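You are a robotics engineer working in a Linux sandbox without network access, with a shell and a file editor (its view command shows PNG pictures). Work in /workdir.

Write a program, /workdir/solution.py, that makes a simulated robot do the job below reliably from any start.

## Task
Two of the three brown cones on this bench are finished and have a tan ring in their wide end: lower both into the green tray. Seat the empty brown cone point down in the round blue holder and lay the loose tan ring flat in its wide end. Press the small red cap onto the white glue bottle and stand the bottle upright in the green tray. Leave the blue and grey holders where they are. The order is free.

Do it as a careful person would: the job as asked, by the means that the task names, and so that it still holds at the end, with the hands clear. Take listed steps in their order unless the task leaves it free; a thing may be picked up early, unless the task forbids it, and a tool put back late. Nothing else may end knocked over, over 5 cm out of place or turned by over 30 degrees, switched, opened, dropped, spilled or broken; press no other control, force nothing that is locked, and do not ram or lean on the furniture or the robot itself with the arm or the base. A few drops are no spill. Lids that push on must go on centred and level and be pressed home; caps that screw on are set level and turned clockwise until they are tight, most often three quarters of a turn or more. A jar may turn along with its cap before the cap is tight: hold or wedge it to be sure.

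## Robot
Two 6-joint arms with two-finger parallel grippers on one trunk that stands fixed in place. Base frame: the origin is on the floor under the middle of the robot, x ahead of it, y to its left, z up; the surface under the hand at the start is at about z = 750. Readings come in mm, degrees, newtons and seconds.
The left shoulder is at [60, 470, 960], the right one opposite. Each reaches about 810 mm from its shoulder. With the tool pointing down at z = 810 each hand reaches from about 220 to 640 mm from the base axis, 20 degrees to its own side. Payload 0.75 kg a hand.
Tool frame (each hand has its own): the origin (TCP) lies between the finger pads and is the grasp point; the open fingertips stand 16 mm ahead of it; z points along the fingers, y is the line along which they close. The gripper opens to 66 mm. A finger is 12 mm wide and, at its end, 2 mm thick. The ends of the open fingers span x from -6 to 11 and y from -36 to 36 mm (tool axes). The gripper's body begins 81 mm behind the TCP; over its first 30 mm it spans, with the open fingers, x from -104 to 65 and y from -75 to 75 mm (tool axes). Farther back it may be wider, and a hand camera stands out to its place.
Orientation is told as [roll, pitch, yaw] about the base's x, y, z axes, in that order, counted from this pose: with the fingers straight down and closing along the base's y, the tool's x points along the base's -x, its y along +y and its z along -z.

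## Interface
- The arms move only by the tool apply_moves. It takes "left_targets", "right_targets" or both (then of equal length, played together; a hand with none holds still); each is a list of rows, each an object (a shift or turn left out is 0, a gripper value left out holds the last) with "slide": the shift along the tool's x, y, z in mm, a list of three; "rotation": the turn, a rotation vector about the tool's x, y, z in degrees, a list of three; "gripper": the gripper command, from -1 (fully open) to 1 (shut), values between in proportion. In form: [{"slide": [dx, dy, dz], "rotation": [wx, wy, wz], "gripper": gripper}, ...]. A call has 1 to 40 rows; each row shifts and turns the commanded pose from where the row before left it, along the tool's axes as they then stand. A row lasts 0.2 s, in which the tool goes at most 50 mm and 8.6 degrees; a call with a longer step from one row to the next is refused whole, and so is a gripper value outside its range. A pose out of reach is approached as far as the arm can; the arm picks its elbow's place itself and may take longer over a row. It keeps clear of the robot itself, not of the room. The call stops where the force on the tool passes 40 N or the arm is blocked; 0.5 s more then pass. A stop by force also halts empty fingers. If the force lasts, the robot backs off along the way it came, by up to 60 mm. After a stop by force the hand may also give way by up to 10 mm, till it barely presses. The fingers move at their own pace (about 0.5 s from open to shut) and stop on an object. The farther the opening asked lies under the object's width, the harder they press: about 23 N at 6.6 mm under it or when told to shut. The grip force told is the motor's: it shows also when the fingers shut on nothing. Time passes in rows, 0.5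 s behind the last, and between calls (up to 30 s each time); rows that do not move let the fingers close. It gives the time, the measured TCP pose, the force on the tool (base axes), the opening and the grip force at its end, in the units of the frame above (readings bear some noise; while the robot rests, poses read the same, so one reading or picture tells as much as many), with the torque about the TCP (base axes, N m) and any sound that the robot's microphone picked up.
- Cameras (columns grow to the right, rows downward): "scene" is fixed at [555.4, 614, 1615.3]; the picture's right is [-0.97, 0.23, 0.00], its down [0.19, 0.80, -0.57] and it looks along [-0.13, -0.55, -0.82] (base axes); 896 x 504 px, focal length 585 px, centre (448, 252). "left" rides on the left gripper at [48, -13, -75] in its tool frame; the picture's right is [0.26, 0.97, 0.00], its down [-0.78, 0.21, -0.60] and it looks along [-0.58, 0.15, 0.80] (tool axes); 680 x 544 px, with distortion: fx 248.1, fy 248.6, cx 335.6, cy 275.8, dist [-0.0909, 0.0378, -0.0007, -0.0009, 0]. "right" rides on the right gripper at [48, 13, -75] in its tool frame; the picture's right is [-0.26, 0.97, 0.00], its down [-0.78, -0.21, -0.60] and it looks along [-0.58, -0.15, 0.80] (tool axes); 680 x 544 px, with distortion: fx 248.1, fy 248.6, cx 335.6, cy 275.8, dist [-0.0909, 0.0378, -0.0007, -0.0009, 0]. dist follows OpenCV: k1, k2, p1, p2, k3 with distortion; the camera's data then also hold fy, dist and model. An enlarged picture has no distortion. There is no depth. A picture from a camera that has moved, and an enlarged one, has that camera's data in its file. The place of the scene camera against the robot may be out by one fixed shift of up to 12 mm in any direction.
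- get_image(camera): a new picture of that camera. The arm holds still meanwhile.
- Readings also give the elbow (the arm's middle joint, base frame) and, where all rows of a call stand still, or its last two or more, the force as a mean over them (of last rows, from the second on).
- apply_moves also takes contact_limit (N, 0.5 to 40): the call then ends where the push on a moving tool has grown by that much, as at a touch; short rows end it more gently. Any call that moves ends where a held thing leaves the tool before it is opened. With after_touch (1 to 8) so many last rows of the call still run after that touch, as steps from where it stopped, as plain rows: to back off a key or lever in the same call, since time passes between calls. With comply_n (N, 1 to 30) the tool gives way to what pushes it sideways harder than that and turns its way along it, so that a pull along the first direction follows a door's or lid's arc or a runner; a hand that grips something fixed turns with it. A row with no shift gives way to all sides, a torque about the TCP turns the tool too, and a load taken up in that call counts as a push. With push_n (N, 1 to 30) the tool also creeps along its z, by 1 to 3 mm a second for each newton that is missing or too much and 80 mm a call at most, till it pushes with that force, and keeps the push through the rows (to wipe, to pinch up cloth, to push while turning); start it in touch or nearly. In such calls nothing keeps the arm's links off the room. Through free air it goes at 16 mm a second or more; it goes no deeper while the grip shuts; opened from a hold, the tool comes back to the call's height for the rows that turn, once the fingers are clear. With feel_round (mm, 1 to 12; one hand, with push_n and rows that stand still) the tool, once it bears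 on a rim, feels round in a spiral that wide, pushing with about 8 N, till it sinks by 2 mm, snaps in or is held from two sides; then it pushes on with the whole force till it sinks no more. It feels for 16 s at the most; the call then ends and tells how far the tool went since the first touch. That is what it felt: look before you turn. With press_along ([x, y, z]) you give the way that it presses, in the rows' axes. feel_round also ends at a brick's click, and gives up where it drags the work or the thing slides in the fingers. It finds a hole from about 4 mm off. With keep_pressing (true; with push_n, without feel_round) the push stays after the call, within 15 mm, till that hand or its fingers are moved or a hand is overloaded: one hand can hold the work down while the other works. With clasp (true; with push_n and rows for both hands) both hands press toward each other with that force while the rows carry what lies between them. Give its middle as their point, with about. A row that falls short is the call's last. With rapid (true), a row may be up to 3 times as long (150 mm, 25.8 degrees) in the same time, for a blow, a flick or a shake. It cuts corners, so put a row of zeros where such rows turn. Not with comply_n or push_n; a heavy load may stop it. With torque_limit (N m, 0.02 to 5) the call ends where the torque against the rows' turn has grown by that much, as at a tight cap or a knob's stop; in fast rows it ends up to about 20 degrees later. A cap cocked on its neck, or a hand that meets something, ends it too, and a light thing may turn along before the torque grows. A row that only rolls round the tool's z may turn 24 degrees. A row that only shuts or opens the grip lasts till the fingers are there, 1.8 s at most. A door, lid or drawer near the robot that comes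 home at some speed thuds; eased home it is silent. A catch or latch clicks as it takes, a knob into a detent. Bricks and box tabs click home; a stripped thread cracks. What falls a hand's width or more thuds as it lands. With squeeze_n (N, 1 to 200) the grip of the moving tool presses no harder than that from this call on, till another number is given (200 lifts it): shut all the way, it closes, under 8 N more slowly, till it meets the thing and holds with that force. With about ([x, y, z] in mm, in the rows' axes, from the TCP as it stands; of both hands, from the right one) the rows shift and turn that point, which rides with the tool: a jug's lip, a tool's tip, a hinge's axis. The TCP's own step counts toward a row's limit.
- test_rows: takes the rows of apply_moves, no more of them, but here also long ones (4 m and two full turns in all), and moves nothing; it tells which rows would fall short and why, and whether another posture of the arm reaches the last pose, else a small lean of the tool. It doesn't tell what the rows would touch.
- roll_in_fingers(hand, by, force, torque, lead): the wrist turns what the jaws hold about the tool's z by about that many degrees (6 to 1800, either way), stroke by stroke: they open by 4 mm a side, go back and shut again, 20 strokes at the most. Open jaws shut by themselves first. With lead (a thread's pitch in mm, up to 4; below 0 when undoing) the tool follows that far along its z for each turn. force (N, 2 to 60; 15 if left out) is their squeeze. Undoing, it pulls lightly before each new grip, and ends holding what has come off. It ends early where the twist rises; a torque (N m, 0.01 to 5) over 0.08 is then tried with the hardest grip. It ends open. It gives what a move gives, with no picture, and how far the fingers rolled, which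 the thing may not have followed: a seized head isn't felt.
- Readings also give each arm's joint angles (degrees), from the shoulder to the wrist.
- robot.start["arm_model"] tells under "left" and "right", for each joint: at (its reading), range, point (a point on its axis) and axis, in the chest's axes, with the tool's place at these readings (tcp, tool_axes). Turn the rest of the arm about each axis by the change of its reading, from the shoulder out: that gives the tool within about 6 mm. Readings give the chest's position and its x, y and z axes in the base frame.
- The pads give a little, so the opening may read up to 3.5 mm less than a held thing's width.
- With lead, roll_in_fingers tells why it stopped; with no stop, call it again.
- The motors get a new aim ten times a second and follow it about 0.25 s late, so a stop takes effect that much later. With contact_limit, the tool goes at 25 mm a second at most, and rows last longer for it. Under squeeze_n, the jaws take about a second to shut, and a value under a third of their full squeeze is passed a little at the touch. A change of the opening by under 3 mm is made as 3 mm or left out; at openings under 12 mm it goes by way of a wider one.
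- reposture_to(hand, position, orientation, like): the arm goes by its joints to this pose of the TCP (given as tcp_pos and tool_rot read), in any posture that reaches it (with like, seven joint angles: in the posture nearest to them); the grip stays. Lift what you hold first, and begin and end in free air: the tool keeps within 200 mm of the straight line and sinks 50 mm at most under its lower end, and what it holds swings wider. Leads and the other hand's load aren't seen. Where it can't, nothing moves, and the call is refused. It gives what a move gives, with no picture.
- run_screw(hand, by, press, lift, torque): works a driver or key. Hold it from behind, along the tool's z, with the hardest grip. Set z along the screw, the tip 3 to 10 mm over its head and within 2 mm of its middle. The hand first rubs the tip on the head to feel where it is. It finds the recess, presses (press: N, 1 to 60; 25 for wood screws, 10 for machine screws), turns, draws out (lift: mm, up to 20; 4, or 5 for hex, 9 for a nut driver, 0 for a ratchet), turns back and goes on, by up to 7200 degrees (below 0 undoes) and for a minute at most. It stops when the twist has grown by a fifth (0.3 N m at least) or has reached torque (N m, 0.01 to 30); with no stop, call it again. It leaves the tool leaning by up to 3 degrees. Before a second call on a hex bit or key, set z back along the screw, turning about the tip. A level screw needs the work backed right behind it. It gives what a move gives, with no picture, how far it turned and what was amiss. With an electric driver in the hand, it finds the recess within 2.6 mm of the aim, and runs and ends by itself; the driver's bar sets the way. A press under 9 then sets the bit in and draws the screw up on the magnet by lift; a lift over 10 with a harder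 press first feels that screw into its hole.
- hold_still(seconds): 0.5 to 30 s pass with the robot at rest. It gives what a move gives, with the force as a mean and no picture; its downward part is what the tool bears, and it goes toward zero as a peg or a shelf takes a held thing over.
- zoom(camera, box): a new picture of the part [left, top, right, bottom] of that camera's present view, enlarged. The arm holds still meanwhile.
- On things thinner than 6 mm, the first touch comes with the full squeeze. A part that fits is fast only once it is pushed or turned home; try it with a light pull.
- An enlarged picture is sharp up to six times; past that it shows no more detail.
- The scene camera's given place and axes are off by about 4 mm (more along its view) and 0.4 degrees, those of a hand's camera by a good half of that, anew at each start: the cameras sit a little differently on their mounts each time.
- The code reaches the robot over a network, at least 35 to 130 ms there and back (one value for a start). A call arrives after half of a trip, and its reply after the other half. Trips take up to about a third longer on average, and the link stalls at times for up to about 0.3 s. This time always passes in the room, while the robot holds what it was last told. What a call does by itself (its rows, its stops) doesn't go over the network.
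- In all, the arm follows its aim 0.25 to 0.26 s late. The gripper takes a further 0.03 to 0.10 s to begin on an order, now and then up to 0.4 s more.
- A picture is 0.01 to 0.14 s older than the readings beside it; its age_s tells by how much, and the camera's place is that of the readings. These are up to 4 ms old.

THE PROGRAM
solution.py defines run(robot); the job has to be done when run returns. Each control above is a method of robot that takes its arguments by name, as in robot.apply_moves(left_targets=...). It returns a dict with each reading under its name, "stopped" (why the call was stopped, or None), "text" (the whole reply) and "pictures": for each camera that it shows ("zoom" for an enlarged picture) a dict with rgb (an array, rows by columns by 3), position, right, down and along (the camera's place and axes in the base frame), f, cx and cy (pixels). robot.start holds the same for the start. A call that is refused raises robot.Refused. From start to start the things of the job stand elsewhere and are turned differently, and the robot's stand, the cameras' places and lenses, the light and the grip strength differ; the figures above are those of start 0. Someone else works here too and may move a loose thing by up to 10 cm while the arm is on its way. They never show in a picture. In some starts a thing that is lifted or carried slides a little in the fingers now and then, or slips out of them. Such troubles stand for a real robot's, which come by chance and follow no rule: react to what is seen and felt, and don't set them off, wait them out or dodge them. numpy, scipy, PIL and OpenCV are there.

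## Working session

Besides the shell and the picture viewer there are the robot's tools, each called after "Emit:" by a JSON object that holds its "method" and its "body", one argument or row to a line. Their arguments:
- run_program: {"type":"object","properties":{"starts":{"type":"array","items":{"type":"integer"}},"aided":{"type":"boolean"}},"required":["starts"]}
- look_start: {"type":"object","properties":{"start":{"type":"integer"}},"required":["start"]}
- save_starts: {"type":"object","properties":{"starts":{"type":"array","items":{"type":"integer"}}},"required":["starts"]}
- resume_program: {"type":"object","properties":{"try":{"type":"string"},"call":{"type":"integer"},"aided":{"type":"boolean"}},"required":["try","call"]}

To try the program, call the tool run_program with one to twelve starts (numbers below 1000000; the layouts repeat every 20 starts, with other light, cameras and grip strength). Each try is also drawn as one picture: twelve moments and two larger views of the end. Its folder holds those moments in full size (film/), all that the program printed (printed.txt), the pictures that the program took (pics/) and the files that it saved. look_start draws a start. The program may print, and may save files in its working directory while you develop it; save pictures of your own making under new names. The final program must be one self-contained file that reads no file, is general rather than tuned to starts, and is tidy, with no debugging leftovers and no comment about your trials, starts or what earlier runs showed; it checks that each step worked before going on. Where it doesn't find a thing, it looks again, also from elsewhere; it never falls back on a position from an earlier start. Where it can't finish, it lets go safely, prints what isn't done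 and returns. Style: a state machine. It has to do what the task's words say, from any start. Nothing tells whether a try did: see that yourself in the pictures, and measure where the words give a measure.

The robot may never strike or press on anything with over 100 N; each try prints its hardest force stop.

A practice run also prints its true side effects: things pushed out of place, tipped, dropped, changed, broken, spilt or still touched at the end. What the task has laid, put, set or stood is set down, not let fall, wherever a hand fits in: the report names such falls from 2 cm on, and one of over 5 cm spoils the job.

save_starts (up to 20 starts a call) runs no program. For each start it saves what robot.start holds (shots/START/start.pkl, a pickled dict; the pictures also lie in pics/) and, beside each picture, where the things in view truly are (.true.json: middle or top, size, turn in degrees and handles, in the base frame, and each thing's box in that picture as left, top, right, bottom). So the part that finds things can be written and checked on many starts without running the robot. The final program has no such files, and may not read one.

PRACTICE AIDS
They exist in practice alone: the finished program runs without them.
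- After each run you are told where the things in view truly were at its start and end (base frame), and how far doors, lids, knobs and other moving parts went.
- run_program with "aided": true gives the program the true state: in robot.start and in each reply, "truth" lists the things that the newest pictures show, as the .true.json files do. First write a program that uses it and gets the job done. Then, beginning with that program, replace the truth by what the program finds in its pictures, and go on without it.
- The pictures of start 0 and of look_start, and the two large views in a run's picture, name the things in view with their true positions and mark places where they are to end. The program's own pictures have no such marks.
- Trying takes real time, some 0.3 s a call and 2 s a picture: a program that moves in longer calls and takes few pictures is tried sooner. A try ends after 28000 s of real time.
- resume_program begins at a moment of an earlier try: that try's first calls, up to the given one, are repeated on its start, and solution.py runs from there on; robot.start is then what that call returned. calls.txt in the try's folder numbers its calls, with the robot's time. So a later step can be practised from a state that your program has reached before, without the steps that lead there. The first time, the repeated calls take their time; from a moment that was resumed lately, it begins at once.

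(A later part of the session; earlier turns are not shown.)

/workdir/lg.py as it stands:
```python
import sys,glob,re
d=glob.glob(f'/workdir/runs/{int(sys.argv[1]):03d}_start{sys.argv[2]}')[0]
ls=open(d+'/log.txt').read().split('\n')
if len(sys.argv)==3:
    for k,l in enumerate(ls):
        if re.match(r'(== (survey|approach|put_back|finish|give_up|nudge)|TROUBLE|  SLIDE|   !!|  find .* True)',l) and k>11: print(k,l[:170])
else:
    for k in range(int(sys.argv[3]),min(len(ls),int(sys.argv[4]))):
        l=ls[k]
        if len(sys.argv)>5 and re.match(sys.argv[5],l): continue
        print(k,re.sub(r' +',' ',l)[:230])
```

Emit:
{"method": "run_program", "body": {
  "starts": [0,3,4,6,7,8],
  "aided": true
}}

```text
start 0: the program ran to its end; ended at 331 s after 172 calls; force stops 0; side effects: none; picture: runs/013_start0/film.png
truly, at the start (base frame, mm): finished cone middle [405.0, 243.0, 804.0], turned -90.0 degrees; green packing tray middle [620.0, 93.0, 775.0], turned -90.0 degrees; finished cone middle [450.0, -97.0, 804.0], turned -90.0 degrees; brown cone middle [636.0, 342.0, 799.0], turned -152.0 degrees; blue cone holder top [405.0, 243.0, 755.0], turned -90.0 degrees; tan ring middle [374.0, 381.0, 758.0], turned -14.0 degrees; glue bottle middle [395.0, -4.0, 804.0], turned 101.0 degrees; green packing tray top [620.0, 93.0, 754.0], turned -90.0 degrees; cone holder middle [450.0, -97.0, 776.0], turned -90.0 degrees; glue bottle cap middle [400.0, -180.0, 767.0], turned -90.0 degrees; cone holder middle [405.0, 243.0, 776.0], turned -90.0 degrees; marker pen middle [700.0, -157.0, 759.0], turned -90.0 degrees
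truly, at the end (base frame, mm): finished cone middle [600.0, 116.0, 772.0], turned 28.0 degrees; green packing tray middle [620.0, 93.0, 775.0], turned -90.0 degrees; finished cone middle [541.0, 128.0, 772.0], turned -171.0 degrees; brown cone middle [405.0, 241.0, 804.0], turned 150.0 degrees; blue cone holder top [405.0, 241.0, 755.0], turned -90.0 degrees; tan ring middle [405.0, 241.0, 845.0], turned -90.0 degrees; glue bottle middle [520.0, 51.0, 808.0], turned 125.0 degrees; green packing tray top [620.0, 93.0, 754.0], turned -90.0 degrees; cone holder middle [405.0, 241.0, 776.0], turned -90.0 degrees; cone holder middle [450.0, -97.0, 776.0], turned -90.0 degrees; glue bottle cap middle [520.0, 51.0, 849.0], turned -82.0 degrees
The job is done.

start 3: the program ran to its end; ended at 363 s after 188 calls; force stops 0; side effects: none; picture: runs/013_start3/film.png
truly, at the start (base frame, mm): finished cone middle [405.0, 16.0, 804.0], turned -90.0 degrees; green packing tray middle [620.0, -134.0, 775.0], turned -90.0 degrees; finished cone middle [450.0, -324.0, 804.0], turned -90.0 degrees; brown cone middle [497.0, 139.0, 799.0], turned -68.0 degrees; blue cone holder top [405.0, 16.0, 755.0], turned -90.0 degrees; tan ring middle [384.0, 232.0, 758.0], turned 37.0 degrees; glue bottle middle [400.0, -219.0, 804.0], turned -179.0 degrees; green packing tray top [620.0, -134.0, 754.0], turned -90.0 degrees; glue bottle cap middle [400.0, -80.0, 767.0], turned -90.0 degrees; cone holder middle [450.0, -324.0, 776.0], turned -90.0 degrees; cone holder middle [405.0, 16.0, 776.0], turned -90.0 degrees
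truly, at the end (base frame, mm): finished cone middle [596.0, -98.0, 772.0], turned 44.0 degrees; green packing tray middle [620.0, -134.0, 775.0], turned -90.0 degrees; finished cone middle [600.0, -177.0, 772.0], turned -179.0 degrees; brown cone middle [405.0, 16.0, 804.0], turned -150.0 degrees; blue cone holder top [405.0, 16.0, 755.0], turned -90.0 degrees; tan ring middle [404.0, 15.0, 846.0], turned -150.0 degrees; glue bottle middle [520.0, -154.0, 808.0], turned -58.0 degrees; green packing tray top [620.0, -134.0, 754.0], turned -90.0 degrees; cone holder middle [450.0, -324.0, 776.0], turned -90.0 degrees; glue bottle cap middle [520.0, -154.0, 849.0], turned 24.0 degrees; cone holder middle [405.0, 16.0, 776.0], turned -90.0 degrees
The job is done.

start 4: the program ran to its end; ended at 339 s after 176 calls; force stops 0; side effects: none; picture: runs/013_start4/film.png
truly, at the start (base frame, mm): finished cone middle [405.0, -87.0, 804.0], turned -90.0 degrees; green packing tray middle [649.0, -215.0, 775.0], turned 178.0 degrees; finished cone middle [450.0, -427.0, 804.0], turned -90.0 degrees; brown cone middle [568.0, 49.0, 799.0], turned -82.0 degrees; blue cone holder top [405.0, -87.0, 755.0], turned -90.0 degrees; tan ring middle [421.0, 118.0, 758.0], turned -143.0 degrees; glue bottle middle [400.0, -315.0, 804.0], turned -90.0 degrees; green packing tray top [649.0, -215.0, 754.0], turned 178.0 degrees; cone holder middle [405.0, -87.0, 776.0], turned -90.0 degrees; glue bottle cap middle [400.0, -180.0, 767.0], turned -90.0 degrees
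truly, at the end (base frame, mm): finished cone middle [648.0, -178.0, 772.0], turned 180.0 degrees; green packing tray middle [649.0, -215.0, 775.0], turned 178.0 degrees; finished cone middle [599.0, -261.0, 772.0], turned -156.0 degrees; brown cone middle [405.0, -89.0, 804.0], turned -149.0 degrees; blue cone holder top [405.0, -89.0, 755.0], turned -89.0 degrees; tan ring middle [405.0, -90.0, 845.0], turned -89.0 degrees; glue bottle middle [571.0, -115.0, 808.0], turned 78.0 degrees; green packing tray top [649.0, -215.0, 754.0], turned 178.0 degrees; cone holder middle [405.0, -89.0, 776.0], turned -89.0 degrees; cone holder middle [448.0, -426.0, 776.0], turned -90.0 degrees; glue bottle cap middle [571.0, -115.0, 849.0], turned 54.0 degrees
approach: the ring has moved
The job is done.

start 6: the program ran to its end; ended at 291 s after 164 calls; force stops 0; side effects: none; picture: runs/013_start6/film.png
truly, at the start (base frame, mm): finished cone middle [405.0, 82.0, 804.0], turned -90.0 degrees; green packing tray middle [620.0, -53.0, 775.0], turned 93.0 degrees; finished cone middle [450.0, -258.0, 804.0], turned -90.0 degrees; brown cone middle [623.0, 177.0, 799.0], turned -112.0 degrees; blue cone holder top [405.0, 82.0, 755.0], turned -90.0 degrees; tan ring middle [422.0, 302.0, 758.0], turned 133.0 degrees; glue bottle middle [384.0, -118.0, 804.0], turned -94.0 degrees; green packing tray top [620.0, -53.0, 754.0], turned 93.0 degrees; cone holder middle [405.0, 82.0, 776.0], turned -90.0 degrees; glue bottle cap middle [400.0, -180.0, 767.0], turned -90.0 degrees; cone holder middle [450.0, -258.0, 776.0], turned -90.0 degrees
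truly, at the end (base frame, mm): finished cone middle [612.0, -19.0, 772.0], turned -142.0 degrees; green packing tray middle [620.0, -53.0, 775.0], turned 93.0 degrees; finished cone middle [561.0, -98.0, 772.0], turned 66.0 degrees; brown cone middle [405.0, 81.0, 804.0], turned -150.0 degrees; blue cone holder top [405.0, 81.0, 755.0], turned -90.0 degrees; tan ring middle [405.0, 80.0, 845.0], turned 150.0 degrees; glue bottle middle [520.0, -18.0, 808.0], turned -58.0 degrees; green packing tray top [620.0, -53.0, 754.0], turned 93.0 degrees; cone holder middle [405.0, 81.0, 776.0], turned -90.0 degrees; cone holder middle [450.0, -257.0, 776.0], turned -91.0 degrees; glue bottle cap middle [520.0, -18.0, 849.0], turned -73.0 degrees
The job is done.

start 7: the program ran to its end; ended at 347 s after 188 calls; force stops 0; side effects: none; picture: runs/013_start7/film.png
truly, at the start (base frame, mm): finished cone middle [405.0, 23.0, 804.0], turned -90.0 degrees; green packing tray middle [620.0, -127.0, 775.0], turned -90.0 degrees; finished cone middle [450.0, -317.0, 804.0], turned -90.0 degrees; brown cone middle [598.0, 111.0, 799.0], turned 98.0 degrees; blue cone holder top [405.0, 23.0, 755.0], turned -90.0 degrees; tan ring middle [481.0, 235.0, 758.0], turned -14.0 degrees; glue bottle middle [424.0, -154.0, 804.0], turned -108.0 degrees; green packing tray top [620.0, -127.0, 754.0], turned -90.0 degrees; glue bottle cap middle [400.0, -80.0, 767.0], turned -90.0 degrees; cone holder middle [450.0, -317.0, 776.0], turned -90.0 degrees; cone holder middle [405.0, 23.0, 776.0], turned -90.0 degrees
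truly, at the end (base frame, mm): finished cone middle [597.0, -91.0, 772.0], turned 46.0 degrees; green packing tray middle [620.0, -127.0, 775.0], turned -90.0 degrees; finished cone middle [601.0, -173.0, 772.0], turned -180.0 degrees; brown cone middle [406.0, 21.0, 804.0], turned 31.0 degrees; blue cone holder top [406.0, 21.0, 755.0], turned -89.0 degrees; tan ring middle [406.0, 21.0, 845.0], turned 31.0 degrees; glue bottle middle [521.0, -148.0, 808.0], turned -82.0 degrees; green packing tray top [620.0, -127.0, 754.0], turned -90.0 degrees; cone holder middle [450.0, -317.0, 776.0], turned -90.0 degrees; glue bottle cap middle [521.0, -148.0, 849.0], turned 0.0 degrees; cone holder middle [406.0, 21.0, 776.0], turned -89.0 degrees
The job is done.

start 8: the program ran to its end; ended at 352 s after 191 calls; force stops 0; side effects: none; picture: runs/013_start8/film.png
truly, at the start (base frame, mm): finished cone middle [405.0, 85.0, 804.0], turned -90.0 degrees; green packing tray middle [620.0, -65.0, 775.0], turned -90.0 degrees; finished cone middle [450.0, -255.0, 804.0], turned -90.0 degrees; brown cone middle [620.0, 152.0, 799.0], turned 131.0 degrees; blue cone holder top [405.0, 85.0, 755.0], turned -90.0 degrees; tan ring middle [496.0, 321.0, 758.0], turned 116.0 degrees; glue bottle middle [392.0, -78.0, 804.0], turned -3.0 degrees; green packing tray top [620.0, -65.0, 754.0], turned -90.0 degrees; cone holder middle [405.0, 85.0, 776.0], turned -90.0 degrees; cone holder middle [450.0, -255.0, 776.0], turned -90.0 degrees; glue bottle cap middle [400.0, 20.0, 767.0], turned -90.0 degrees
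truly, at the end (base frame, mm): finished cone middle [586.0, -9.0, 772.0], turned -128.0 degrees; green packing tray middle [620.0, -65.0, 775.0], turned -90.0 degrees; finished cone middle [560.0, -107.0, 772.0], turned 64.0 degrees; brown cone middle [405.0, 84.0, 804.0], turned 90.0 degrees; blue cone holder top [405.0, 84.0, 755.0], turned -90.0 degrees; tan ring middle [405.0, 84.0, 845.0], turned 90.0 degrees; glue bottle middle [522.0, -44.0, 808.0], turned -38.0 degrees; green packing tray top [620.0, -65.0, 754.0], turned -90.0 degrees; cone holder middle [449.0, -255.0, 776.0], turned -90.0 degrees; cone holder middle [405.0, 84.0, 776.0], turned -90.0 degrees; glue bottle cap middle [522.0, -44.0, 849.0], turned -154.0 degrees
truly, parts that move: drill quill slides from 0 (shut) to 46 (open) mm: -0 at the start, -0 to -0 on the way, -0 at the end; drill chuck turns from 0 (shut) to 360 (open) degrees: 0 at the start, 0 to 0 on the way, 0 at the end
lower: the bottle has moved
The job is done.
```

View /workdir/runs/013_start0/film.png

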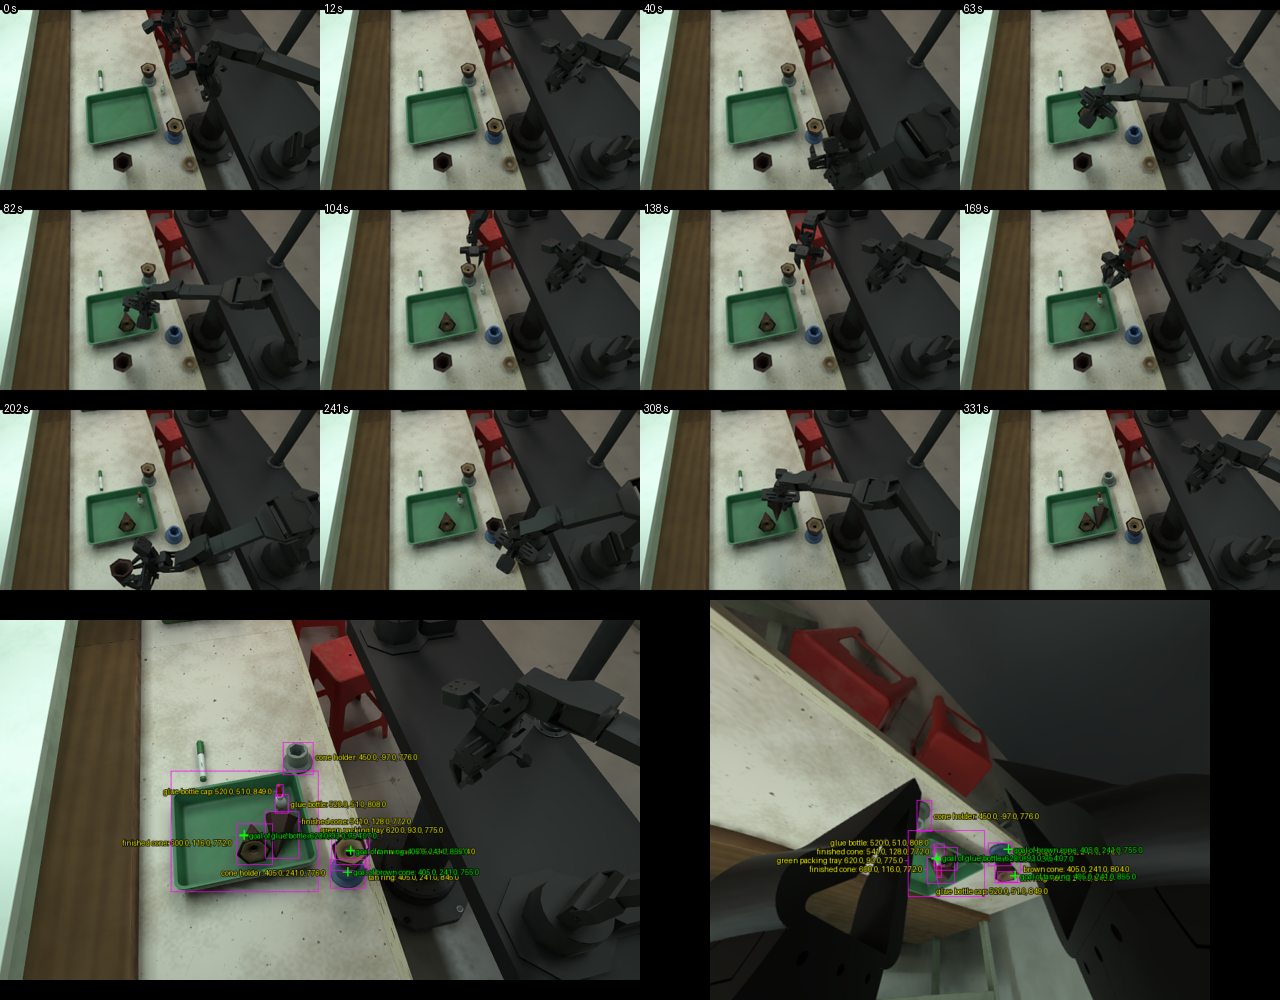

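```bash
cd /workdir; tail -22 mon2.txt | awk 'NR%3==0'; for s in 0 3 4 6 7 8; do echo "#### $s"; python lg.py 013 $s | cut -c1-160; done
```

```text
21:45:27 934 9 0.42
21:48:27 1182 13 0.20
21:51:27 1168 13 0.08
21:54:27 375 2 0.03
#### 0
12   find tray True 0.4s 0.86 [618.5  88.2 775.4]  e[-2 -5  0] t0/0
25   find cap True 0.2s 0.90 [ 396.3 -184.5  766.3]  e[-4 -5 -1] t0/0
31 == approach first cone call 11 t 25.8 real 45
65 == approach cap call 36 t 78.9 real 123
93    !! 62 apply_moves None heard: snap snap
104 == approach bottle call 66 t 134.0 real 216
118   SLIDE [-1.5  0.1  3.6] [ 0.2 -2.3 -0.3]
138 == approach empty cone call 86 t 168.7 real 268
171 == approach ring call 118 t 228.4 real 348
204 == approach second cone call 142 t 273.5 real 410
241 == survey second cone call 170 t 328.0 real 490
244 == finish second cone call 172 t 331.2 real 494
#### 3
25   find cap True 0.3s 0.90 [395.4 -80.7 766.3]  e[-5 -1 -1] t0/0
37 == approach first cone call 15 t 36.6 real 71
71 == approach second cone call 40 t 83.7 real 148
105 == approach cap call 67 t 135.9 real 236
123   SLIDE [0.9 0.  2.9] [ 0.5 -7.5 -0.2]
135    !! 94 apply_moves None heard: snap snap
146 == approach bottle call 98 t 186.7 real 310
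179 == approach empty cone call 118 t 223.7 real 365
212 == approach ring call 142 t 269.8 real 421
255 == survey ring call 186 t 359.1 real 546
258 == finish ring call 188 t 362.6 real 551
#### 4
19   find cap True 0.2s 0.90 [ 403.3 -181.6  766.3]  e[ 3 -2 -1] t0/0
26 == approach first cone call 10 t 24.7 real 54
60 == approach second cone call 36 t 72.9 real 136
93 == approach cap call 60 t 120.2 real 205
122    !! 80 apply_moves None heard: snap snap
133 == approach bottle call 84 t 159.5 real 272
167 == approach empty cone call 104 t 200.8 real 335
201 == approach ring call 127 t 243.6 real 390
203   find ring True 0.4s 0.83 [404.1  48.4 757.6]  e[3 0 0] t0/0
206 TROUBLE the ring has moved
209 == survey ring call 133 t 259.6 real 407
214 == approach ring call 135 t 266.1 real 415
254 == survey ring call 174 t 335.9 real 519
257 == finish ring call 176 t 339.1 real 523
#### 6
28 == approach first cone call 10 t 25.1 real 52
62 == approach second cone call 37 t 73.3 real 134
95 == approach cap call 61 t 116.8 real 203
124    !! 83 apply_moves None heard: snap snap
135 == approach bottle call 87 t 159.5 real 275
168 == approach empty cone call 106 t 189.9 real 326
187   SLIDE [-3.5 -0.9  0.5] [-1.9  1.3 -4.4]
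203 == approach ring call 134 t 237.2 real 389
241 == survey ring call 162 t 287.7 real 454
244 == finish ring call 164 t 290.9 real 459
#### 7
12   find tray True 0.4s 0.79 [ 616.7 -139.4  775.9]  e[ -3 -12   1] t0/0
25 == approach first cone call 10 t 28.0 real 51
59 == approach second cone call 38 t 77.8 real 138
92 == approach cap call 64 t 129.0 real 214
121    !! 91 apply_moves None heard: snap snap
132 == approach bottle call 95 t 179.5 real 300
165 == approach empty cone call 118 t 218.0 real 357
199 == approach ring call 146 t 268.8 real 420
239 == survey ring call 186 t 343.5 real 525
242 == finish ring call 188 t 347.1 real 530
#### 8
12   find tray True 0.3s 0.67 [626.7 -73.  774.8]  e[ 7 -8  0] t0/0
27 == approach first cone call 10 t 27.9 real 43
61 == approach second cone call 36 t 77.2 real 119
94 == approach cap call 63 t 131.7 real 208
112   find bottle True 0.2s 0.60 [397.4 -83.  804. ]  e[ 5 -5  0] t0/0
115 TROUBLE the bottle has moved
133    !! 93 apply_moves None heard: snap snap
145 == approach bottle call 98 t 184.9 real 284
178 == approach empty cone call 118 t 218.4 real 331
215 == approach ring call 154 t 282.1 real 414
252 == survey ring call 189 t 348.3 real 504
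255 == finish ring call 191 t 351.8 real 509
```

Emit:
{"method": "run_program", "body": {
  "starts": [9,10,11,12,13,14,15,16,17,18,19,5],
  "aided": true
}}

```text
start 9: the program ran to its end; ended at 326 s after 167 calls; force stops 0; side effects: none; picture: runs/014_start9/film.png
truly, at the start (base frame, mm): finished cone middle [405.0, 58.0, 804.0], turned -90.0 degrees; green packing tray middle [620.0, -92.0, 775.0], turned -90.0 degrees; finished cone middle [450.0, -282.0, 804.0], turned -90.0 degrees; brown cone middle [634.0, 95.0, 799.0], turned 172.0 degrees; blue cone holder top [405.0, 58.0, 755.0], turned -90.0 degrees; tan ring middle [515.0, 237.0, 758.0], turned 153.0 degrees; glue bottle middle [377.0, -29.0, 804.0], turned 74.0 degrees; green packing tray top [620.0, -92.0, 754.0], turned -90.0 degrees; cone holder middle [450.0, -282.0, 776.0], turned -90.0 degrees; glue bottle cap middle [400.0, -130.0, 767.0], turned -90.0 degrees; cone holder middle [405.0, 58.0, 776.0], turned -90.0 degrees; marker pen middle [700.0, -342.0, 759.0], turned -90.0 degrees
truly, at the end (base frame, mm): finished cone middle [550.0, -95.0, 772.0], turned 117.0 degrees; green packing tray middle [620.0, -92.0, 775.0], turned -90.0 degrees; finished cone middle [603.0, -116.0, 772.0], turned -180.0 degrees; brown cone middle [406.0, 57.0, 804.0], turned 150.0 degrees; blue cone holder top [406.0, 57.0, 755.0], turned -90.0 degrees; tan ring middle [406.0, 56.0, 845.0], turned 150.0 degrees; glue bottle middle [522.0, -52.0, 808.0], turned 92.0 degrees; green packing tray top [620.0, -92.0, 754.0], turned -90.0 degrees; cone holder middle [450.0, -283.0, 776.0], turned -90.0 degrees; cone holder middle [406.0, 57.0, 776.0], turned -90.0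 degrees; glue bottle cap middle [522.0, -52.0, 849.0], turned -76.0 degrees
The job is done.

start 10: the program ran to its end; ended at 324 s after 170 calls; force stops 0; side effects: none; picture: runs/014_start10/film.png
truly, at the start (base frame, mm): finished cone middle [355.0, 164.0, 804.0], turned -90.0 degrees; green packing tray middle [570.0, 14.0, 775.0], turned -90.0 degrees; finished cone middle [400.0, -176.0, 804.0], turned -90.0 degrees; brown cone middle [598.0, 223.0, 799.0], turned 106.0 degrees; blue cone holder top [355.0, 164.0, 755.0], turned -90.0 degrees; tan ring middle [425.0, 358.0, 758.0], turned 122.0 degrees; glue bottle middle [346.0, -66.0, 804.0], turned -72.0 degrees; green packing tray top [570.0, 14.0, 754.0], turned -90.0 degrees; cone holder middle [400.0, -176.0, 776.0], turned -90.0 degrees; glue bottle cap middle [350.0, 70.0, 767.0], turned -90.0 degrees; cone holder middle [355.0, 164.0, 776.0], turned -90.0 degrees; marker pen middle [650.0, -236.0, 759.0], turned -90.0 degrees
truly, at the end (base frame, mm): finished cone middle [548.0, 37.0, 772.0], turned 14.0 degrees; green packing tray middle [570.0, 14.0, 775.0], turned -90.0 degrees; finished cone middle [511.0, -35.0, 772.0], turned 145.0 degrees; brown cone middle [356.0, 162.0, 804.0], turned 31.0 degrees; blue cone holder top [356.0, 162.0, 755.0], turned -89.0 degrees; tan ring middle [356.0, 162.0, 845.0], turned 91.0 degrees; glue bottle middle [470.0, 34.0, 808.0], turned -115.0 degrees; green packing tray top [570.0, 14.0, 754.0], turned -90.0 degrees; cone holder middle [356.0, 162.0, 776.0], turned -89.0 degrees; cone holder middle [399.0, -176.0, 776.0], turned -90.0 degrees; glue bottle cap middle [470.0, 34.0, 849.0], turned -132.0 degrees
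The job is done.

start 11: the program ran to its end; ended at 347 s after 186 calls; force stops 0; side effects: none; picture: runs/014_start11/film.png
truly, at the start (base frame, mm): finished cone middle [355.0, 147.0, 804.0], turned -90.0 degrees; green packing tray middle [570.0, -3.0, 775.0], turned -90.0 degrees; finished cone middle [400.0, -193.0, 804.0], turned -90.0 degrees; brown cone middle [543.0, 250.0, 799.0], turned -45.0 degrees; blue cone holder top [355.0, 147.0, 755.0], turned -90.0 degrees; tan ring middle [460.0, 373.0, 758.0], turned -15.0 degrees; glue bottle middle [329.0, -59.0, 804.0], turned -147.0 degrees; green packing tray top [570.0, -3.0, 754.0], turned -90.0 degrees; cone holder middle [355.0, 147.0, 776.0], turned -90.0 degrees; glue bottle cap middle [350.0, 70.0, 767.0], turned -90.0 degrees; cone holder middle [400.0, -193.0, 776.0], turned -90.0 degrees; marker pen middle [650.0, -253.0, 759.0], turned -90.0 degrees
truly, at the end (base frame, mm): finished cone middle [545.0, 21.0, 772.0], turned 15.0 degrees; green packing tray middle [570.0, -3.0, 775.0], turned -90.0 degrees; finished cone middle [510.0, -51.0, 772.0], turned 145.0 degrees; brown cone middle [355.0, 146.0, 804.0], turned -90.0 degrees; blue cone holder top [355.0, 146.0, 755.0], turned -90.0 degrees; tan ring middle [355.0, 146.0, 845.0], turned -30.0 degrees; glue bottle middle [472.0, 78.0, 808.0], turned -169.0 degrees; green packing tray top [570.0, -3.0, 754.0], turned -90.0 degrees; cone holder middle [355.0, 146.0, 776.0], turned -90.0 degrees; cone holder middle [400.0, -193.0, 776.0], turned -90.0 degrees; glue bottle cap middle [472.0, 78.0, 849.0], turned 154.0 degrees
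truly, parts that move: drill chuck turns from 0 (shut) to 360 (open) degrees: 0 at the start, 0 to 0 on the way, 0 at the end
The job is done.

start 12: the program ran to its end; ended at 357 s after 192 calls; force stops 0; side effects: none; picture: runs/014_start12/film.png
truly, at the start (base frame, mm): finished cone middle [355.0, 168.0, 804.0], turned -90.0 degrees; green packing tray middle [570.0, 18.0, 775.0], turned -90.0 degrees; finished cone middle [400.0, -172.0, 804.0], turned -90.0 degrees; brown cone middle [635.0, 237.0, 799.0], turned 94.0 degrees; blue cone holder top [355.0, 168.0, 755.0], turned -90.0 degrees; tan ring middle [349.0, 270.0, 758.0], turned 103.0 degrees; glue bottle middle [341.0, -2.0, 804.0], turned -112.0 degrees; green packing tray top [570.0, 18.0, 754.0], turned -90.0 degrees; cone holder middle [400.0, -172.0, 776.0], turned -90.0 degrees; glue bottle cap middle [350.0, 70.0, 767.0], turned -90.0 degrees; cone holder middle [355.0, 168.0, 776.0], turned -90.0 degrees
truly, at the end (base frame, mm): finished cone middle [554.0, 33.0, 772.0], turned 30.0 degrees; green packing tray middle [573.0, 8.0, 775.0], turned -88.0 degrees; finished cone middle [520.0, -48.0, 772.0], turned -154.0 degrees; brown cone middle [354.0, 167.0, 804.0], turned 30.0 degrees; blue cone holder top [354.0, 167.0, 755.0], turned -90.0 degrees; tan ring middle [355.0, 167.0, 845.0], turned -30.0 degrees; glue bottle middle [472.0, 85.0, 808.0], turned -165.0 degrees; green packing tray top [573.0, 8.0, 754.0], turned -88.0 degrees; cone holder middle [354.0, 167.0, 776.0], turned -90.0 degrees; cone holder middle [400.0, -173.0, 776.0], turned -90.0 degrees; glue bottle cap middle [472.0, 85.0, 849.0], turned -158.0 degrees
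lower: stopped: stopped in row 6 (right hand): the held thing left the tool; the commanded pose is now the measured one
lower: the first cone has moved
lower: stopped: stopped in row 5 (left hand): the held thing left the tool; the commanded pose is now the measured one
The job is done.

start 13: the program ran to its end; ended at 346 s after 178 calls; force stops 0; side effects: none; picture: runs/014_start13/film.png
truly, at the start (base frame, mm): finished cone middle [405.0, -9.0, 804.0], turned -90.0 degrees; green packing tray middle [667.0, -147.0, 775.0], turned -86.0 degrees; finished cone middle [450.0, -349.0, 804.0], turned -90.0 degrees; brown cone middle [525.0, 48.0, 799.0], turned 14.0 degrees; blue cone holder top [405.0, -9.0, 755.0], turned -90.0 degrees; tan ring middle [390.0, 196.0, 758.0], turned 135.0 degrees; glue bottle middle [425.0, -248.0, 804.0], turned 137.0 degrees; green packing tray top [667.0, -147.0, 754.0], turned -86.0 degrees; cone holder middle [405.0, -9.0, 776.0], turned -90.0 degrees; glue bottle cap middle [400.0, -80.0, 767.0], turned -90.0 degrees; cone holder middle [450.0, -349.0, 776.0], turned -90.0 degrees
truly, at the end (base frame, mm): finished cone middle [640.0, -115.0, 772.0], turned -72.0 degrees; green packing tray middle [667.0, -147.0, 775.0], turned -86.0 degrees; finished cone middle [651.0, -192.0, 772.0], turned -176.0 degrees; brown cone middle [405.0, -10.0, 804.0], turned -30.0 degrees; blue cone holder top [405.0, -10.0, 755.0], turned -89.0 degrees; tan ring middle [406.0, -11.0, 845.0], turned -30.0 degrees; glue bottle middle [571.0, -192.0, 808.0], turned 72.0 degrees; green packing tray top [667.0, -147.0, 754.0], turned -86.0 degrees; cone holder middle [450.0, -349.0, 776.0], turned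 -90.0 degrees; cone holder middle [405.0, -10.0, 776.0], turned -89.0 degrees; glue bottle cap middle [571.0, -192.0, 849.0], turned -171.0 degrees
The job is done.

start 14: the program ran to its end; ended at 334 s after 176 calls; force stops 0; side effects: none; picture: runs/014_start14/film.png
truly, at the start (base frame, mm): finished cone middle [355.0, 167.0, 804.0], turned -90.0 degrees; green packing tray middle [570.0, 17.0, 775.0], turned -90.0 degrees; finished cone middle [400.0, -173.0, 804.0], turned -90.0 degrees; brown cone middle [541.0, 254.0, 799.0], turned -177.0 degrees; blue cone holder top [355.0, 167.0, 755.0], turned -90.0 degrees; tan ring middle [327.0, 286.0, 758.0], turned -162.0 degrees; glue bottle middle [332.0, 17.0, 804.0], turned 33.0 degrees; green packing tray top [570.0, 17.0, 754.0], turned -90.0 degrees; cone holder middle [355.0, 167.0, 776.0], turned -90.0 degrees; glue bottle cap middle [350.0, 70.0, 767.0], turned -90.0 degrees; cone holder middle [400.0, -173.0, 776.0], turned -90.0 degrees
truly, at the end (base frame, mm): finished cone middle [550.0, 37.0, 772.0], turned 29.0 degrees; green packing tray middle [570.0, 17.0, 775.0], turned -90.0 degrees; finished cone middle [508.0, -24.0, 772.0], turned 148.0 degrees; brown cone middle [354.0, 167.0, 804.0], turned 150.0 degrees; blue cone holder top [354.0, 167.0, 755.0], turned -90.0 degrees; tan ring middle [354.0, 167.0, 845.0], turned 90.0 degrees; glue bottle middle [469.0, 98.0, 808.0], turned 6.0 degrees; green packing tray top [570.0, 17.0, 754.0], turned -90.0 degrees; cone holder middle [354.0, 167.0, 776.0], turned -90.0 degrees; cone holder middle [400.0, -173.0, 776.0], turned -89.0 degrees; glue bottle cap middle [469.0, 98.0, 849.0], turned -106.0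 degrees
truly, parts that move: drill chuck turns from 0 (shut) to 360 (open) degrees: 0 at the start, 0 to 0 on the way, 0 at the end
The job is done.

start 15: the program ran to its end; ended at 369 s after 192 calls; force stops 0; side effects: none; picture: runs/014_start15/film.png
truly, at the start (base frame, mm): finished cone middle [405.0, 49.0, 804.0], turned -90.0 degrees; green packing tray middle [620.0, -101.0, 775.0], turned -90.0 degrees; finished cone middle [450.0, -291.0, 804.0], turned -90.0 degrees; brown cone middle [561.0, 96.0, 799.0], turned -24.0 degrees; blue cone holder top [405.0, 49.0, 755.0], turned -90.0 degrees; tan ring middle [523.0, 227.0, 758.0], turned -167.0 degrees; glue bottle middle [393.0, -68.0, 804.0], turned 17.0 degrees; green packing tray top [620.0, -101.0, 754.0], turned -90.0 degrees; glue bottle cap middle [400.0, -130.0, 767.0], turned -90.0 degrees; cone holder middle [405.0, 49.0, 776.0], turned -90.0 degrees; cone holder middle [450.0, -291.0, 776.0], turned -90.0 degrees
truly, at the end (base frame, mm): finished cone middle [596.0, -66.0, 772.0], turned 45.0 degrees; green packing tray middle [620.0, -101.0, 775.0], turned -90.0 degrees; finished cone middle [600.0, -145.0, 772.0], turned -180.0 degrees; brown cone middle [405.0, 48.0, 804.0], turned -30.0 degrees; blue cone holder top [405.0, 48.0, 755.0], turned -90.0 degrees; tan ring middle [405.0, 47.0, 845.0], turned -150.0 degrees; glue bottle middle [522.0, -120.0, 808.0], turned -79.0 degrees; cone holder middle [450.0, -291.0, 776.0], turned -90.0 degrees; cone holder middle [405.0, 48.0, 776.0], turned -90.0 degrees; glue bottle cap middle [522.0, -120.0, 849.0], turned 169.0 degrees
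The job is done.

start 16: the program ran to its end; ended at 334 s after 177 calls; force stops 0; side effects: none; picture: runs/014_start16/film.png
truly, at the start (base frame, mm): finished cone middle [405.0, 48.0, 804.0], turned -90.0 degrees; green packing tray middle [620.0, -102.0, 775.0], turned -90.0 degrees; finished cone middle [450.0, -292.0, 804.0], turned -90.0 degrees; brown cone middle [589.0, 148.0, 799.0], turned 6.0 degrees; blue cone holder top [405.0, 48.0, 755.0], turned -90.0 degrees; tan ring middle [461.0, 285.0, 758.0], turned -58.0 degrees; glue bottle middle [406.0, -200.0, 804.0], turned -148.0 degrees; green packing tray top [620.0, -102.0, 754.0], turned -90.0 degrees; cone holder middle [450.0, -292.0, 776.0], turned -90.0 degrees; glue bottle cap middle [400.0, -130.0, 767.0], turned -90.0 degrees; cone holder middle [405.0, 48.0, 776.0], turned -90.0 degrees; marker pen middle [700.0, -352.0, 759.0], turned -90.0 degrees
truly, at the end (base frame, mm): finished cone middle [597.0, -66.0, 772.0], turned -78.0 degrees; green packing tray middle [620.0, -102.0, 775.0], turned -90.0 degrees; finished cone middle [598.0, -147.0, 772.0], turned -178.0 degrees; brown cone middle [405.0, 46.0, 804.0], turned -30.0 degrees; blue cone holder top [405.0, 46.0, 755.0], turned -90.0 degrees; tan ring middle [405.0, 46.0, 845.0], turned -30.0 degrees; glue bottle middle [524.0, -120.0, 808.0], turned 98.0 degrees; green packing tray top [620.0, -102.0, 754.0], turned -90.0 degrees; cone holder middle [450.0, -292.0, 776.0], turned -90.0 degrees; cone holder middle [405.0, 46.0, 776.0], turned -90.0 degrees; glue bottle cap middle [524.0, -120.0, 849.0], turned -141.0 degrees
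The job is done.

start 17: the program ran to its end; ended at 311 s after 161 calls; force stops 0; side effects: none; picture: runs/014_start17/film.png
truly, at the start (base frame, mm): finished cone middle [355.0, 166.0, 804.0], turned -90.0 degrees; green packing tray middle [570.0, 16.0, 775.0], turned -90.0 degrees; finished cone middle [400.0, -174.0, 804.0], turned -90.0 degrees; brown cone middle [630.0, 207.0, 799.0], turned -106.0 degrees; blue cone holder top [355.0, 166.0, 755.0], turned -90.0 degrees; tan ring middle [518.0, 274.0, 758.0], turned 171.0 degrees; glue bottle middle [362.0, -62.0, 804.0], turned 133.0 degrees; green packing tray top [570.0, 16.0, 754.0], turned -90.0 degrees; cone holder middle [400.0, -174.0, 776.0], turned -90.0 degrees; glue bottle cap middle [350.0, 70.0, 767.0], turned -90.0 degrees; cone holder middle [355.0, 166.0, 776.0], turned -90.0 degrees; marker pen middle [650.0, -234.0, 759.0], turned -90.0 degrees
truly, at the end (base frame, mm): finished cone middle [546.0, 40.0, 772.0], turned 13.0 degrees; green packing tray middle [570.0, 16.0, 775.0], turned -90.0 degrees; finished cone middle [508.0, -26.0, 772.0], turned 148.0 degrees; brown cone middle [355.0, 165.0, 804.0], turned -150.0 degrees; blue cone holder top [355.0, 165.0, 755.0], turned -90.0 degrees; tan ring middle [355.0, 164.0, 845.0], turned 150.0 degrees; glue bottle middle [468.0, 37.0, 808.0], turned 93.0 degrees; green packing tray top [570.0, 16.0, 754.0], turned -90.0 degrees; cone holder middle [355.0, 165.0, 776.0], turned -90.0 degrees; cone holder middle [398.0, -175.0, 776.0], turned -90.0 degrees; glue bottle cap middle [468.0, 37.0, 849.0], turned -141.0 degrees
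The job is done.

start 18: the program ran to its end; ended at 396 s after 208 calls; force stops 0; side effects: none; picture: runs/014_start18/film.png
truly, at the start (base frame, mm): finished cone middle [374.0, 50.0, 804.0], turned -90.0 degrees; green packing tray middle [589.0, -100.0, 775.0], turned -90.0 degrees; finished cone middle [419.0, -290.0, 804.0], turned -90.0 degrees; brown cone middle [525.0, 157.0, 799.0], turned -128.0 degrees; blue cone holder top [374.0, 50.0, 755.0], turned -90.0 degrees; tan ring middle [416.0, 296.0, 758.0], turned 102.0 degrees; glue bottle middle [378.0, -125.0, 804.0], turned 121.0 degrees; green packing tray top [589.0, -100.0, 754.0], turned -90.0 degrees; cone holder middle [374.0, 50.0, 776.0], turned -90.0 degrees; glue bottle cap middle [400.0, -180.0, 767.0], turned -90.0 degrees; cone holder middle [419.0, -290.0, 776.0], turned -90.0 degrees
truly, at the end (base frame, mm): finished cone middle [582.0, -61.0, 772.0], turned 46.0 degrees; green packing tray middle [589.0, -100.0, 775.0], turned -90.0 degrees; finished cone middle [588.0, -146.0, 772.0], turned 152.0 degrees; brown cone middle [381.0, 50.0, 811.0], turned -179.0 degrees; blue cone holder top [381.0, 50.0, 755.0], turned -86.0 degrees; tan ring middle [380.0, 49.0, 852.0], turned 61.0 degrees; glue bottle middle [489.0, -101.0, 808.0], turned 93.0 degrees; green packing tray top [589.0, -100.0, 754.0], turned -90.0 degrees; cone holder middle [418.0, -290.0, 776.0], turned -90.0 degrees; cone holder middle [381.0, 50.0, 776.0], turned -86.0 degrees; glue bottle cap middle [489.0, -101.0, 849.0], turned -136.0 degrees
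carry: the tray is gone
The job is done.

start 19: the program ran to its end; ended at 416 s after 232 calls; force stops 0; side effects: none; picture: runs/014_start19/film.png
truly, at the start (base frame, mm): finished cone middle [405.0, 65.0, 804.0], turned -90.0 degrees; green packing tray middle [620.0, -85.0, 775.0], turned -90.0 degrees; finished cone middle [450.0, -275.0, 804.0], turned -90.0 degrees; brown cone middle [674.0, 119.0, 799.0], turned -123.0 degrees; blue cone holder top [405.0, 65.0, 755.0], turned -90.0 degrees; tan ring middle [509.0, 225.0, 758.0], turned -170.0 degrees; glue bottle middle [380.0, -59.0, 804.0], turned -46.0 degrees; green packing tray top [620.0, -85.0, 754.0], turned -90.0 degrees; glue bottle cap middle [400.0, -130.0, 767.0], turned -90.0 degrees; cone holder middle [405.0, 65.0, 776.0], turned -90.0 degrees; cone holder middle [450.0, -275.0, 776.0], turned -90.0 degrees; marker pen middle [700.0, -335.0, 759.0], turned -90.0 degrees
truly, at the end (base frame, mm): finished cone middle [631.0, -66.0, 772.0], turned -145.0 degrees; green packing tray middle [620.0, -85.0, 775.0], turned -90.0 degrees; finished cone middle [558.0, -128.0, 772.0], turned 67.0 degrees; brown cone middle [406.0, 63.0, 804.0], turned -150.0 degrees; blue cone holder top [406.0, 63.0, 755.0], turned -90.0 degrees; tan ring middle [406.0, 63.0, 845.0], turned -150.0 degrees; glue bottle middle [518.0, -25.0, 808.0], turned -80.0 degrees; green packing tray top [620.0, -85.0, 754.0], turned -90.0 degrees; cone holder middle [451.0, -275.0, 776.0], turned -90.0 degrees; cone holder middle [406.0, 63.0, 776.0], turned -90.0 degrees; glue bottle cap middle [518.0, -25.0, 849.0], turned -126.0 degrees
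lower: the first cone has slid in the fingers
carry: the first cone has moved
lower: the bottle has moved
The job is done.

start 5: the program ran to its end; ended at 352 s after 185 calls; force stops 0; side effects: none; picture: runs/014_start5/film.png
truly, at the start (base frame, mm): finished cone middle [405.0, 17.0, 804.0], turned -90.0 degrees; green packing tray middle [629.0, -96.0, 775.0], turned 91.0 degrees; finished cone middle [450.0, -323.0, 804.0], turned -90.0 degrees; brown cone middle [634.0, 114.0, 799.0], turned -46.0 degrees; blue cone holder top [405.0, 17.0, 755.0], turned -90.0 degrees; tan ring middle [444.0, 261.0, 758.0], turned 122.0 degrees; glue bottle middle [422.0, -131.0, 804.0], turned 122.0 degrees; green packing tray top [629.0, -96.0, 754.0], turned 91.0 degrees; cone holder middle [405.0, 17.0, 776.0], turned -90.0 degrees; glue bottle cap middle [400.0, -180.0, 767.0], turned -90.0 degrees; cone holder middle [450.0, -323.0, 776.0], turned -90.0 degrees
truly, at the end (base frame, mm): finished cone middle [608.0, -60.0, 772.0], turned 46.0 degrees; green packing tray middle [629.0, -96.0, 775.0], turned 91.0 degrees; finished cone middle [613.0, -141.0, 772.0], turned -178.0 degrees; brown cone middle [405.0, 16.0, 804.0], turned -90.0 degrees; blue cone holder top [405.0, 16.0, 755.0], turned -90.0 degrees; tan ring middle [406.0, 16.0, 845.0], turned -30.0 degrees; glue bottle middle [531.0, -119.0, 808.0], turned 81.0 degrees; green packing tray top [629.0, -96.0, 754.0], turned 91.0 degrees; cone holder middle [450.0, -323.0, 776.0], turned -90.0 degrees; glue bottle cap middle [531.0, -119.0, 849.0], turned -160.0 degrees; cone holder middle [405.0, 16.0, 776.0], turned -90.0 degrees
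The job is done.
```

```bash
cd /workdir; for s in 18 12 19; do echo "#### $s"; python lg.py 014 $s | cut -c1-200; done
```

```text
#### 18
12   find tray True 0.4s 0.64 [ 602. -105.  777.]  e[13 -5  2] t0/0
31 == approach first cone call 14 t 37.1 real 61
46   SLIDE [-9.3  0.4  0.4] [-1.5  4.5  1.5]
68 == approach second cone call 40 t 88.4 real 151
86   SLIDE [-2.6 -0.8  0.2] [-0.4  1.  -2.9]
102 == approach cap call 62 t 138.4 real 232
130    !! 81 apply_moves None heard: snap snap
141 == approach bottle call 85 t 176.9 real 302
158 TROUBLE the tray is gone
161 == put_back bottle call 98 t 196.3 real 334
169   find blue holder True 0.1s 0.90 [375.9  52.4 775. ]  e[-2  0 -1] t0/0
171 == survey bottle call 105 t 207.6 real 355
173   find tray True 0.3s 0.90 [ 586.4 -103.   776. ]  e[-3 -3  1] t0/0
189 == approach bottle call 114 t 226.2 real 387
222 == approach empty cone call 135 t 263.3 real 458
255 == approach ring call 163 t 315.4 real 543
293 == survey ring call 202 t 385.0 real 667
294   find blue holder True 0.0s 0.90 [379.7  49.2 775. ]  e[-1 -1 -1] t0/0
303 == finish ring call 207 t 392.3 real 681
#### 12
19   find cap True 0.2s 0.90 [347.9  71.9 766.3]  e[-2  2 -1] t0/0
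33 == approach first cone call 14 t 33.3 real 63
66 == approach second cone call 39 t 80.6 real 146
91    !! 61 apply_moves stopped in row 6 (right hand): the held thing left the tool; the commanded pose is now the measured one stopped in row 6 (right hand): the held thing
92 TROUBLE stopped: stopped in row 6 (right hand): the held thing left the tool; the commanded pose is now the measured one
98 == survey second cone call 65 t 138.9 real 237
100   find tray True 0.9s 0.90 [570.8  13.1 774.8]  e[-2  5  0] t0/0
111 == approach cap call 73 t 156.7 real 263
129   find first cone True 0.7s 0.69 [557.5  40.1 771.4]  e[ 4  7 -1] t71/71
132 TROUBLE the first cone has moved
150    !! 100 apply_moves None heard: snap snap
160 == survey cap call 105 t 201.0 real 349
165   find first cone True 0.8s 0.90 [551.3  37.5 771.5]  e[-3  4 -1] t71/71
173 == approach bottle call 111 t 210.1 real 371
207 == approach empty cone call 132 t 247.6 real 436
225   SLIDE [-3.1 -1.2  0.7] [-2.7  1.1 -5.2]
241 == approach ring call 159 t 295.0 real 506
261    !! 176 apply_moves stopped in row 5 (left hand): the held thing left the tool; the commanded pose is now the measured one stopped in row 5 (left hand): the held thing 
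262 TROUBLE stopped: stopped in row 5 (left hand): the held thing left the tool; the commanded pose is now the measured one
268 == survey ring call 180 t 338.1 real 561
270   find ring True 0.0s 0.90 [352.5 169.9 846.4]  e[-2  3  1] t1/0
272   find ring True 0.0s 0.90 [352.4 170.4 845.7]  e[-3  3  1] t3/0
282 == survey ring call 190 t 353.8 real 584
285 == finish ring call 192 t 357.1 real 588
#### 19
12   find tray True 0.3s 0.73 [618.5 -96.2 778.4]  e[ -2 -11   3] t1/0
22   find tray True 0.5s 0.75 [621.9 -86.6 776.3]  e[ 2 -2  1] t0/0
33   find tray True 0.3s 0.49 [ 594.6 -132.8  774.7]  e[-25 -48   0] t0/0
39   find tray True 0.3s 0.80 [594.2 -62.1 774.9]  e[-26  23   0] t0/0
44 == approach first cone call 21 t 50.3 real 90
63   SLIDE [-5.5 -0.3 -9.3] [ 1.1  6.9 -4.8]
66 TROUBLE the first cone has slid in the fingers
70   SLIDE [ 1.2 -1.   8.6] [-2.1 -0.9 -1.4]
90 == approach second cone call 52 t 103.5 real 196
105   find first cone True 0.7s 0.66 [654.5 -59.1 771.6]  e[23  7  0] t71/71
108 TROUBLE the first cone has moved
111 == put_back second cone call 67 t 132.2 real 240
120 == survey second cone call 75 t 145.4 real 262
128   find tray True 0.2s 0.90 [619.3 -87.8 775.1]  e[-1 -3  0] t0/0
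133 == approach second cone call 83 t 160.2 real 289
151   SLIDE [-4.6  1.4  1.3] [0.3 4.4 5.4]
156   find bottle True 1.0s 0.64 [383.6 -62.1 804. ]  e[ 4 -3  0] t0/0
159 TROUBLE the bottle has moved
184 == approach cap call 121 t 227.2 real 410
213    !! 146 apply_moves None heard: snap snap
224 == approach bottle call 150 t 273.1 real 497
238   SLIDE [11.5 -0.4 19. ] [ 0.4 -0.3  0.9]
258 == approach empty cone call 171 t 305.3 real 554
291 == approach ring call 197 t 353.2 real 626
328 == survey ring call 230 t 412.3 real 708
331 == finish ring call 232 t 415.6 real 713
```

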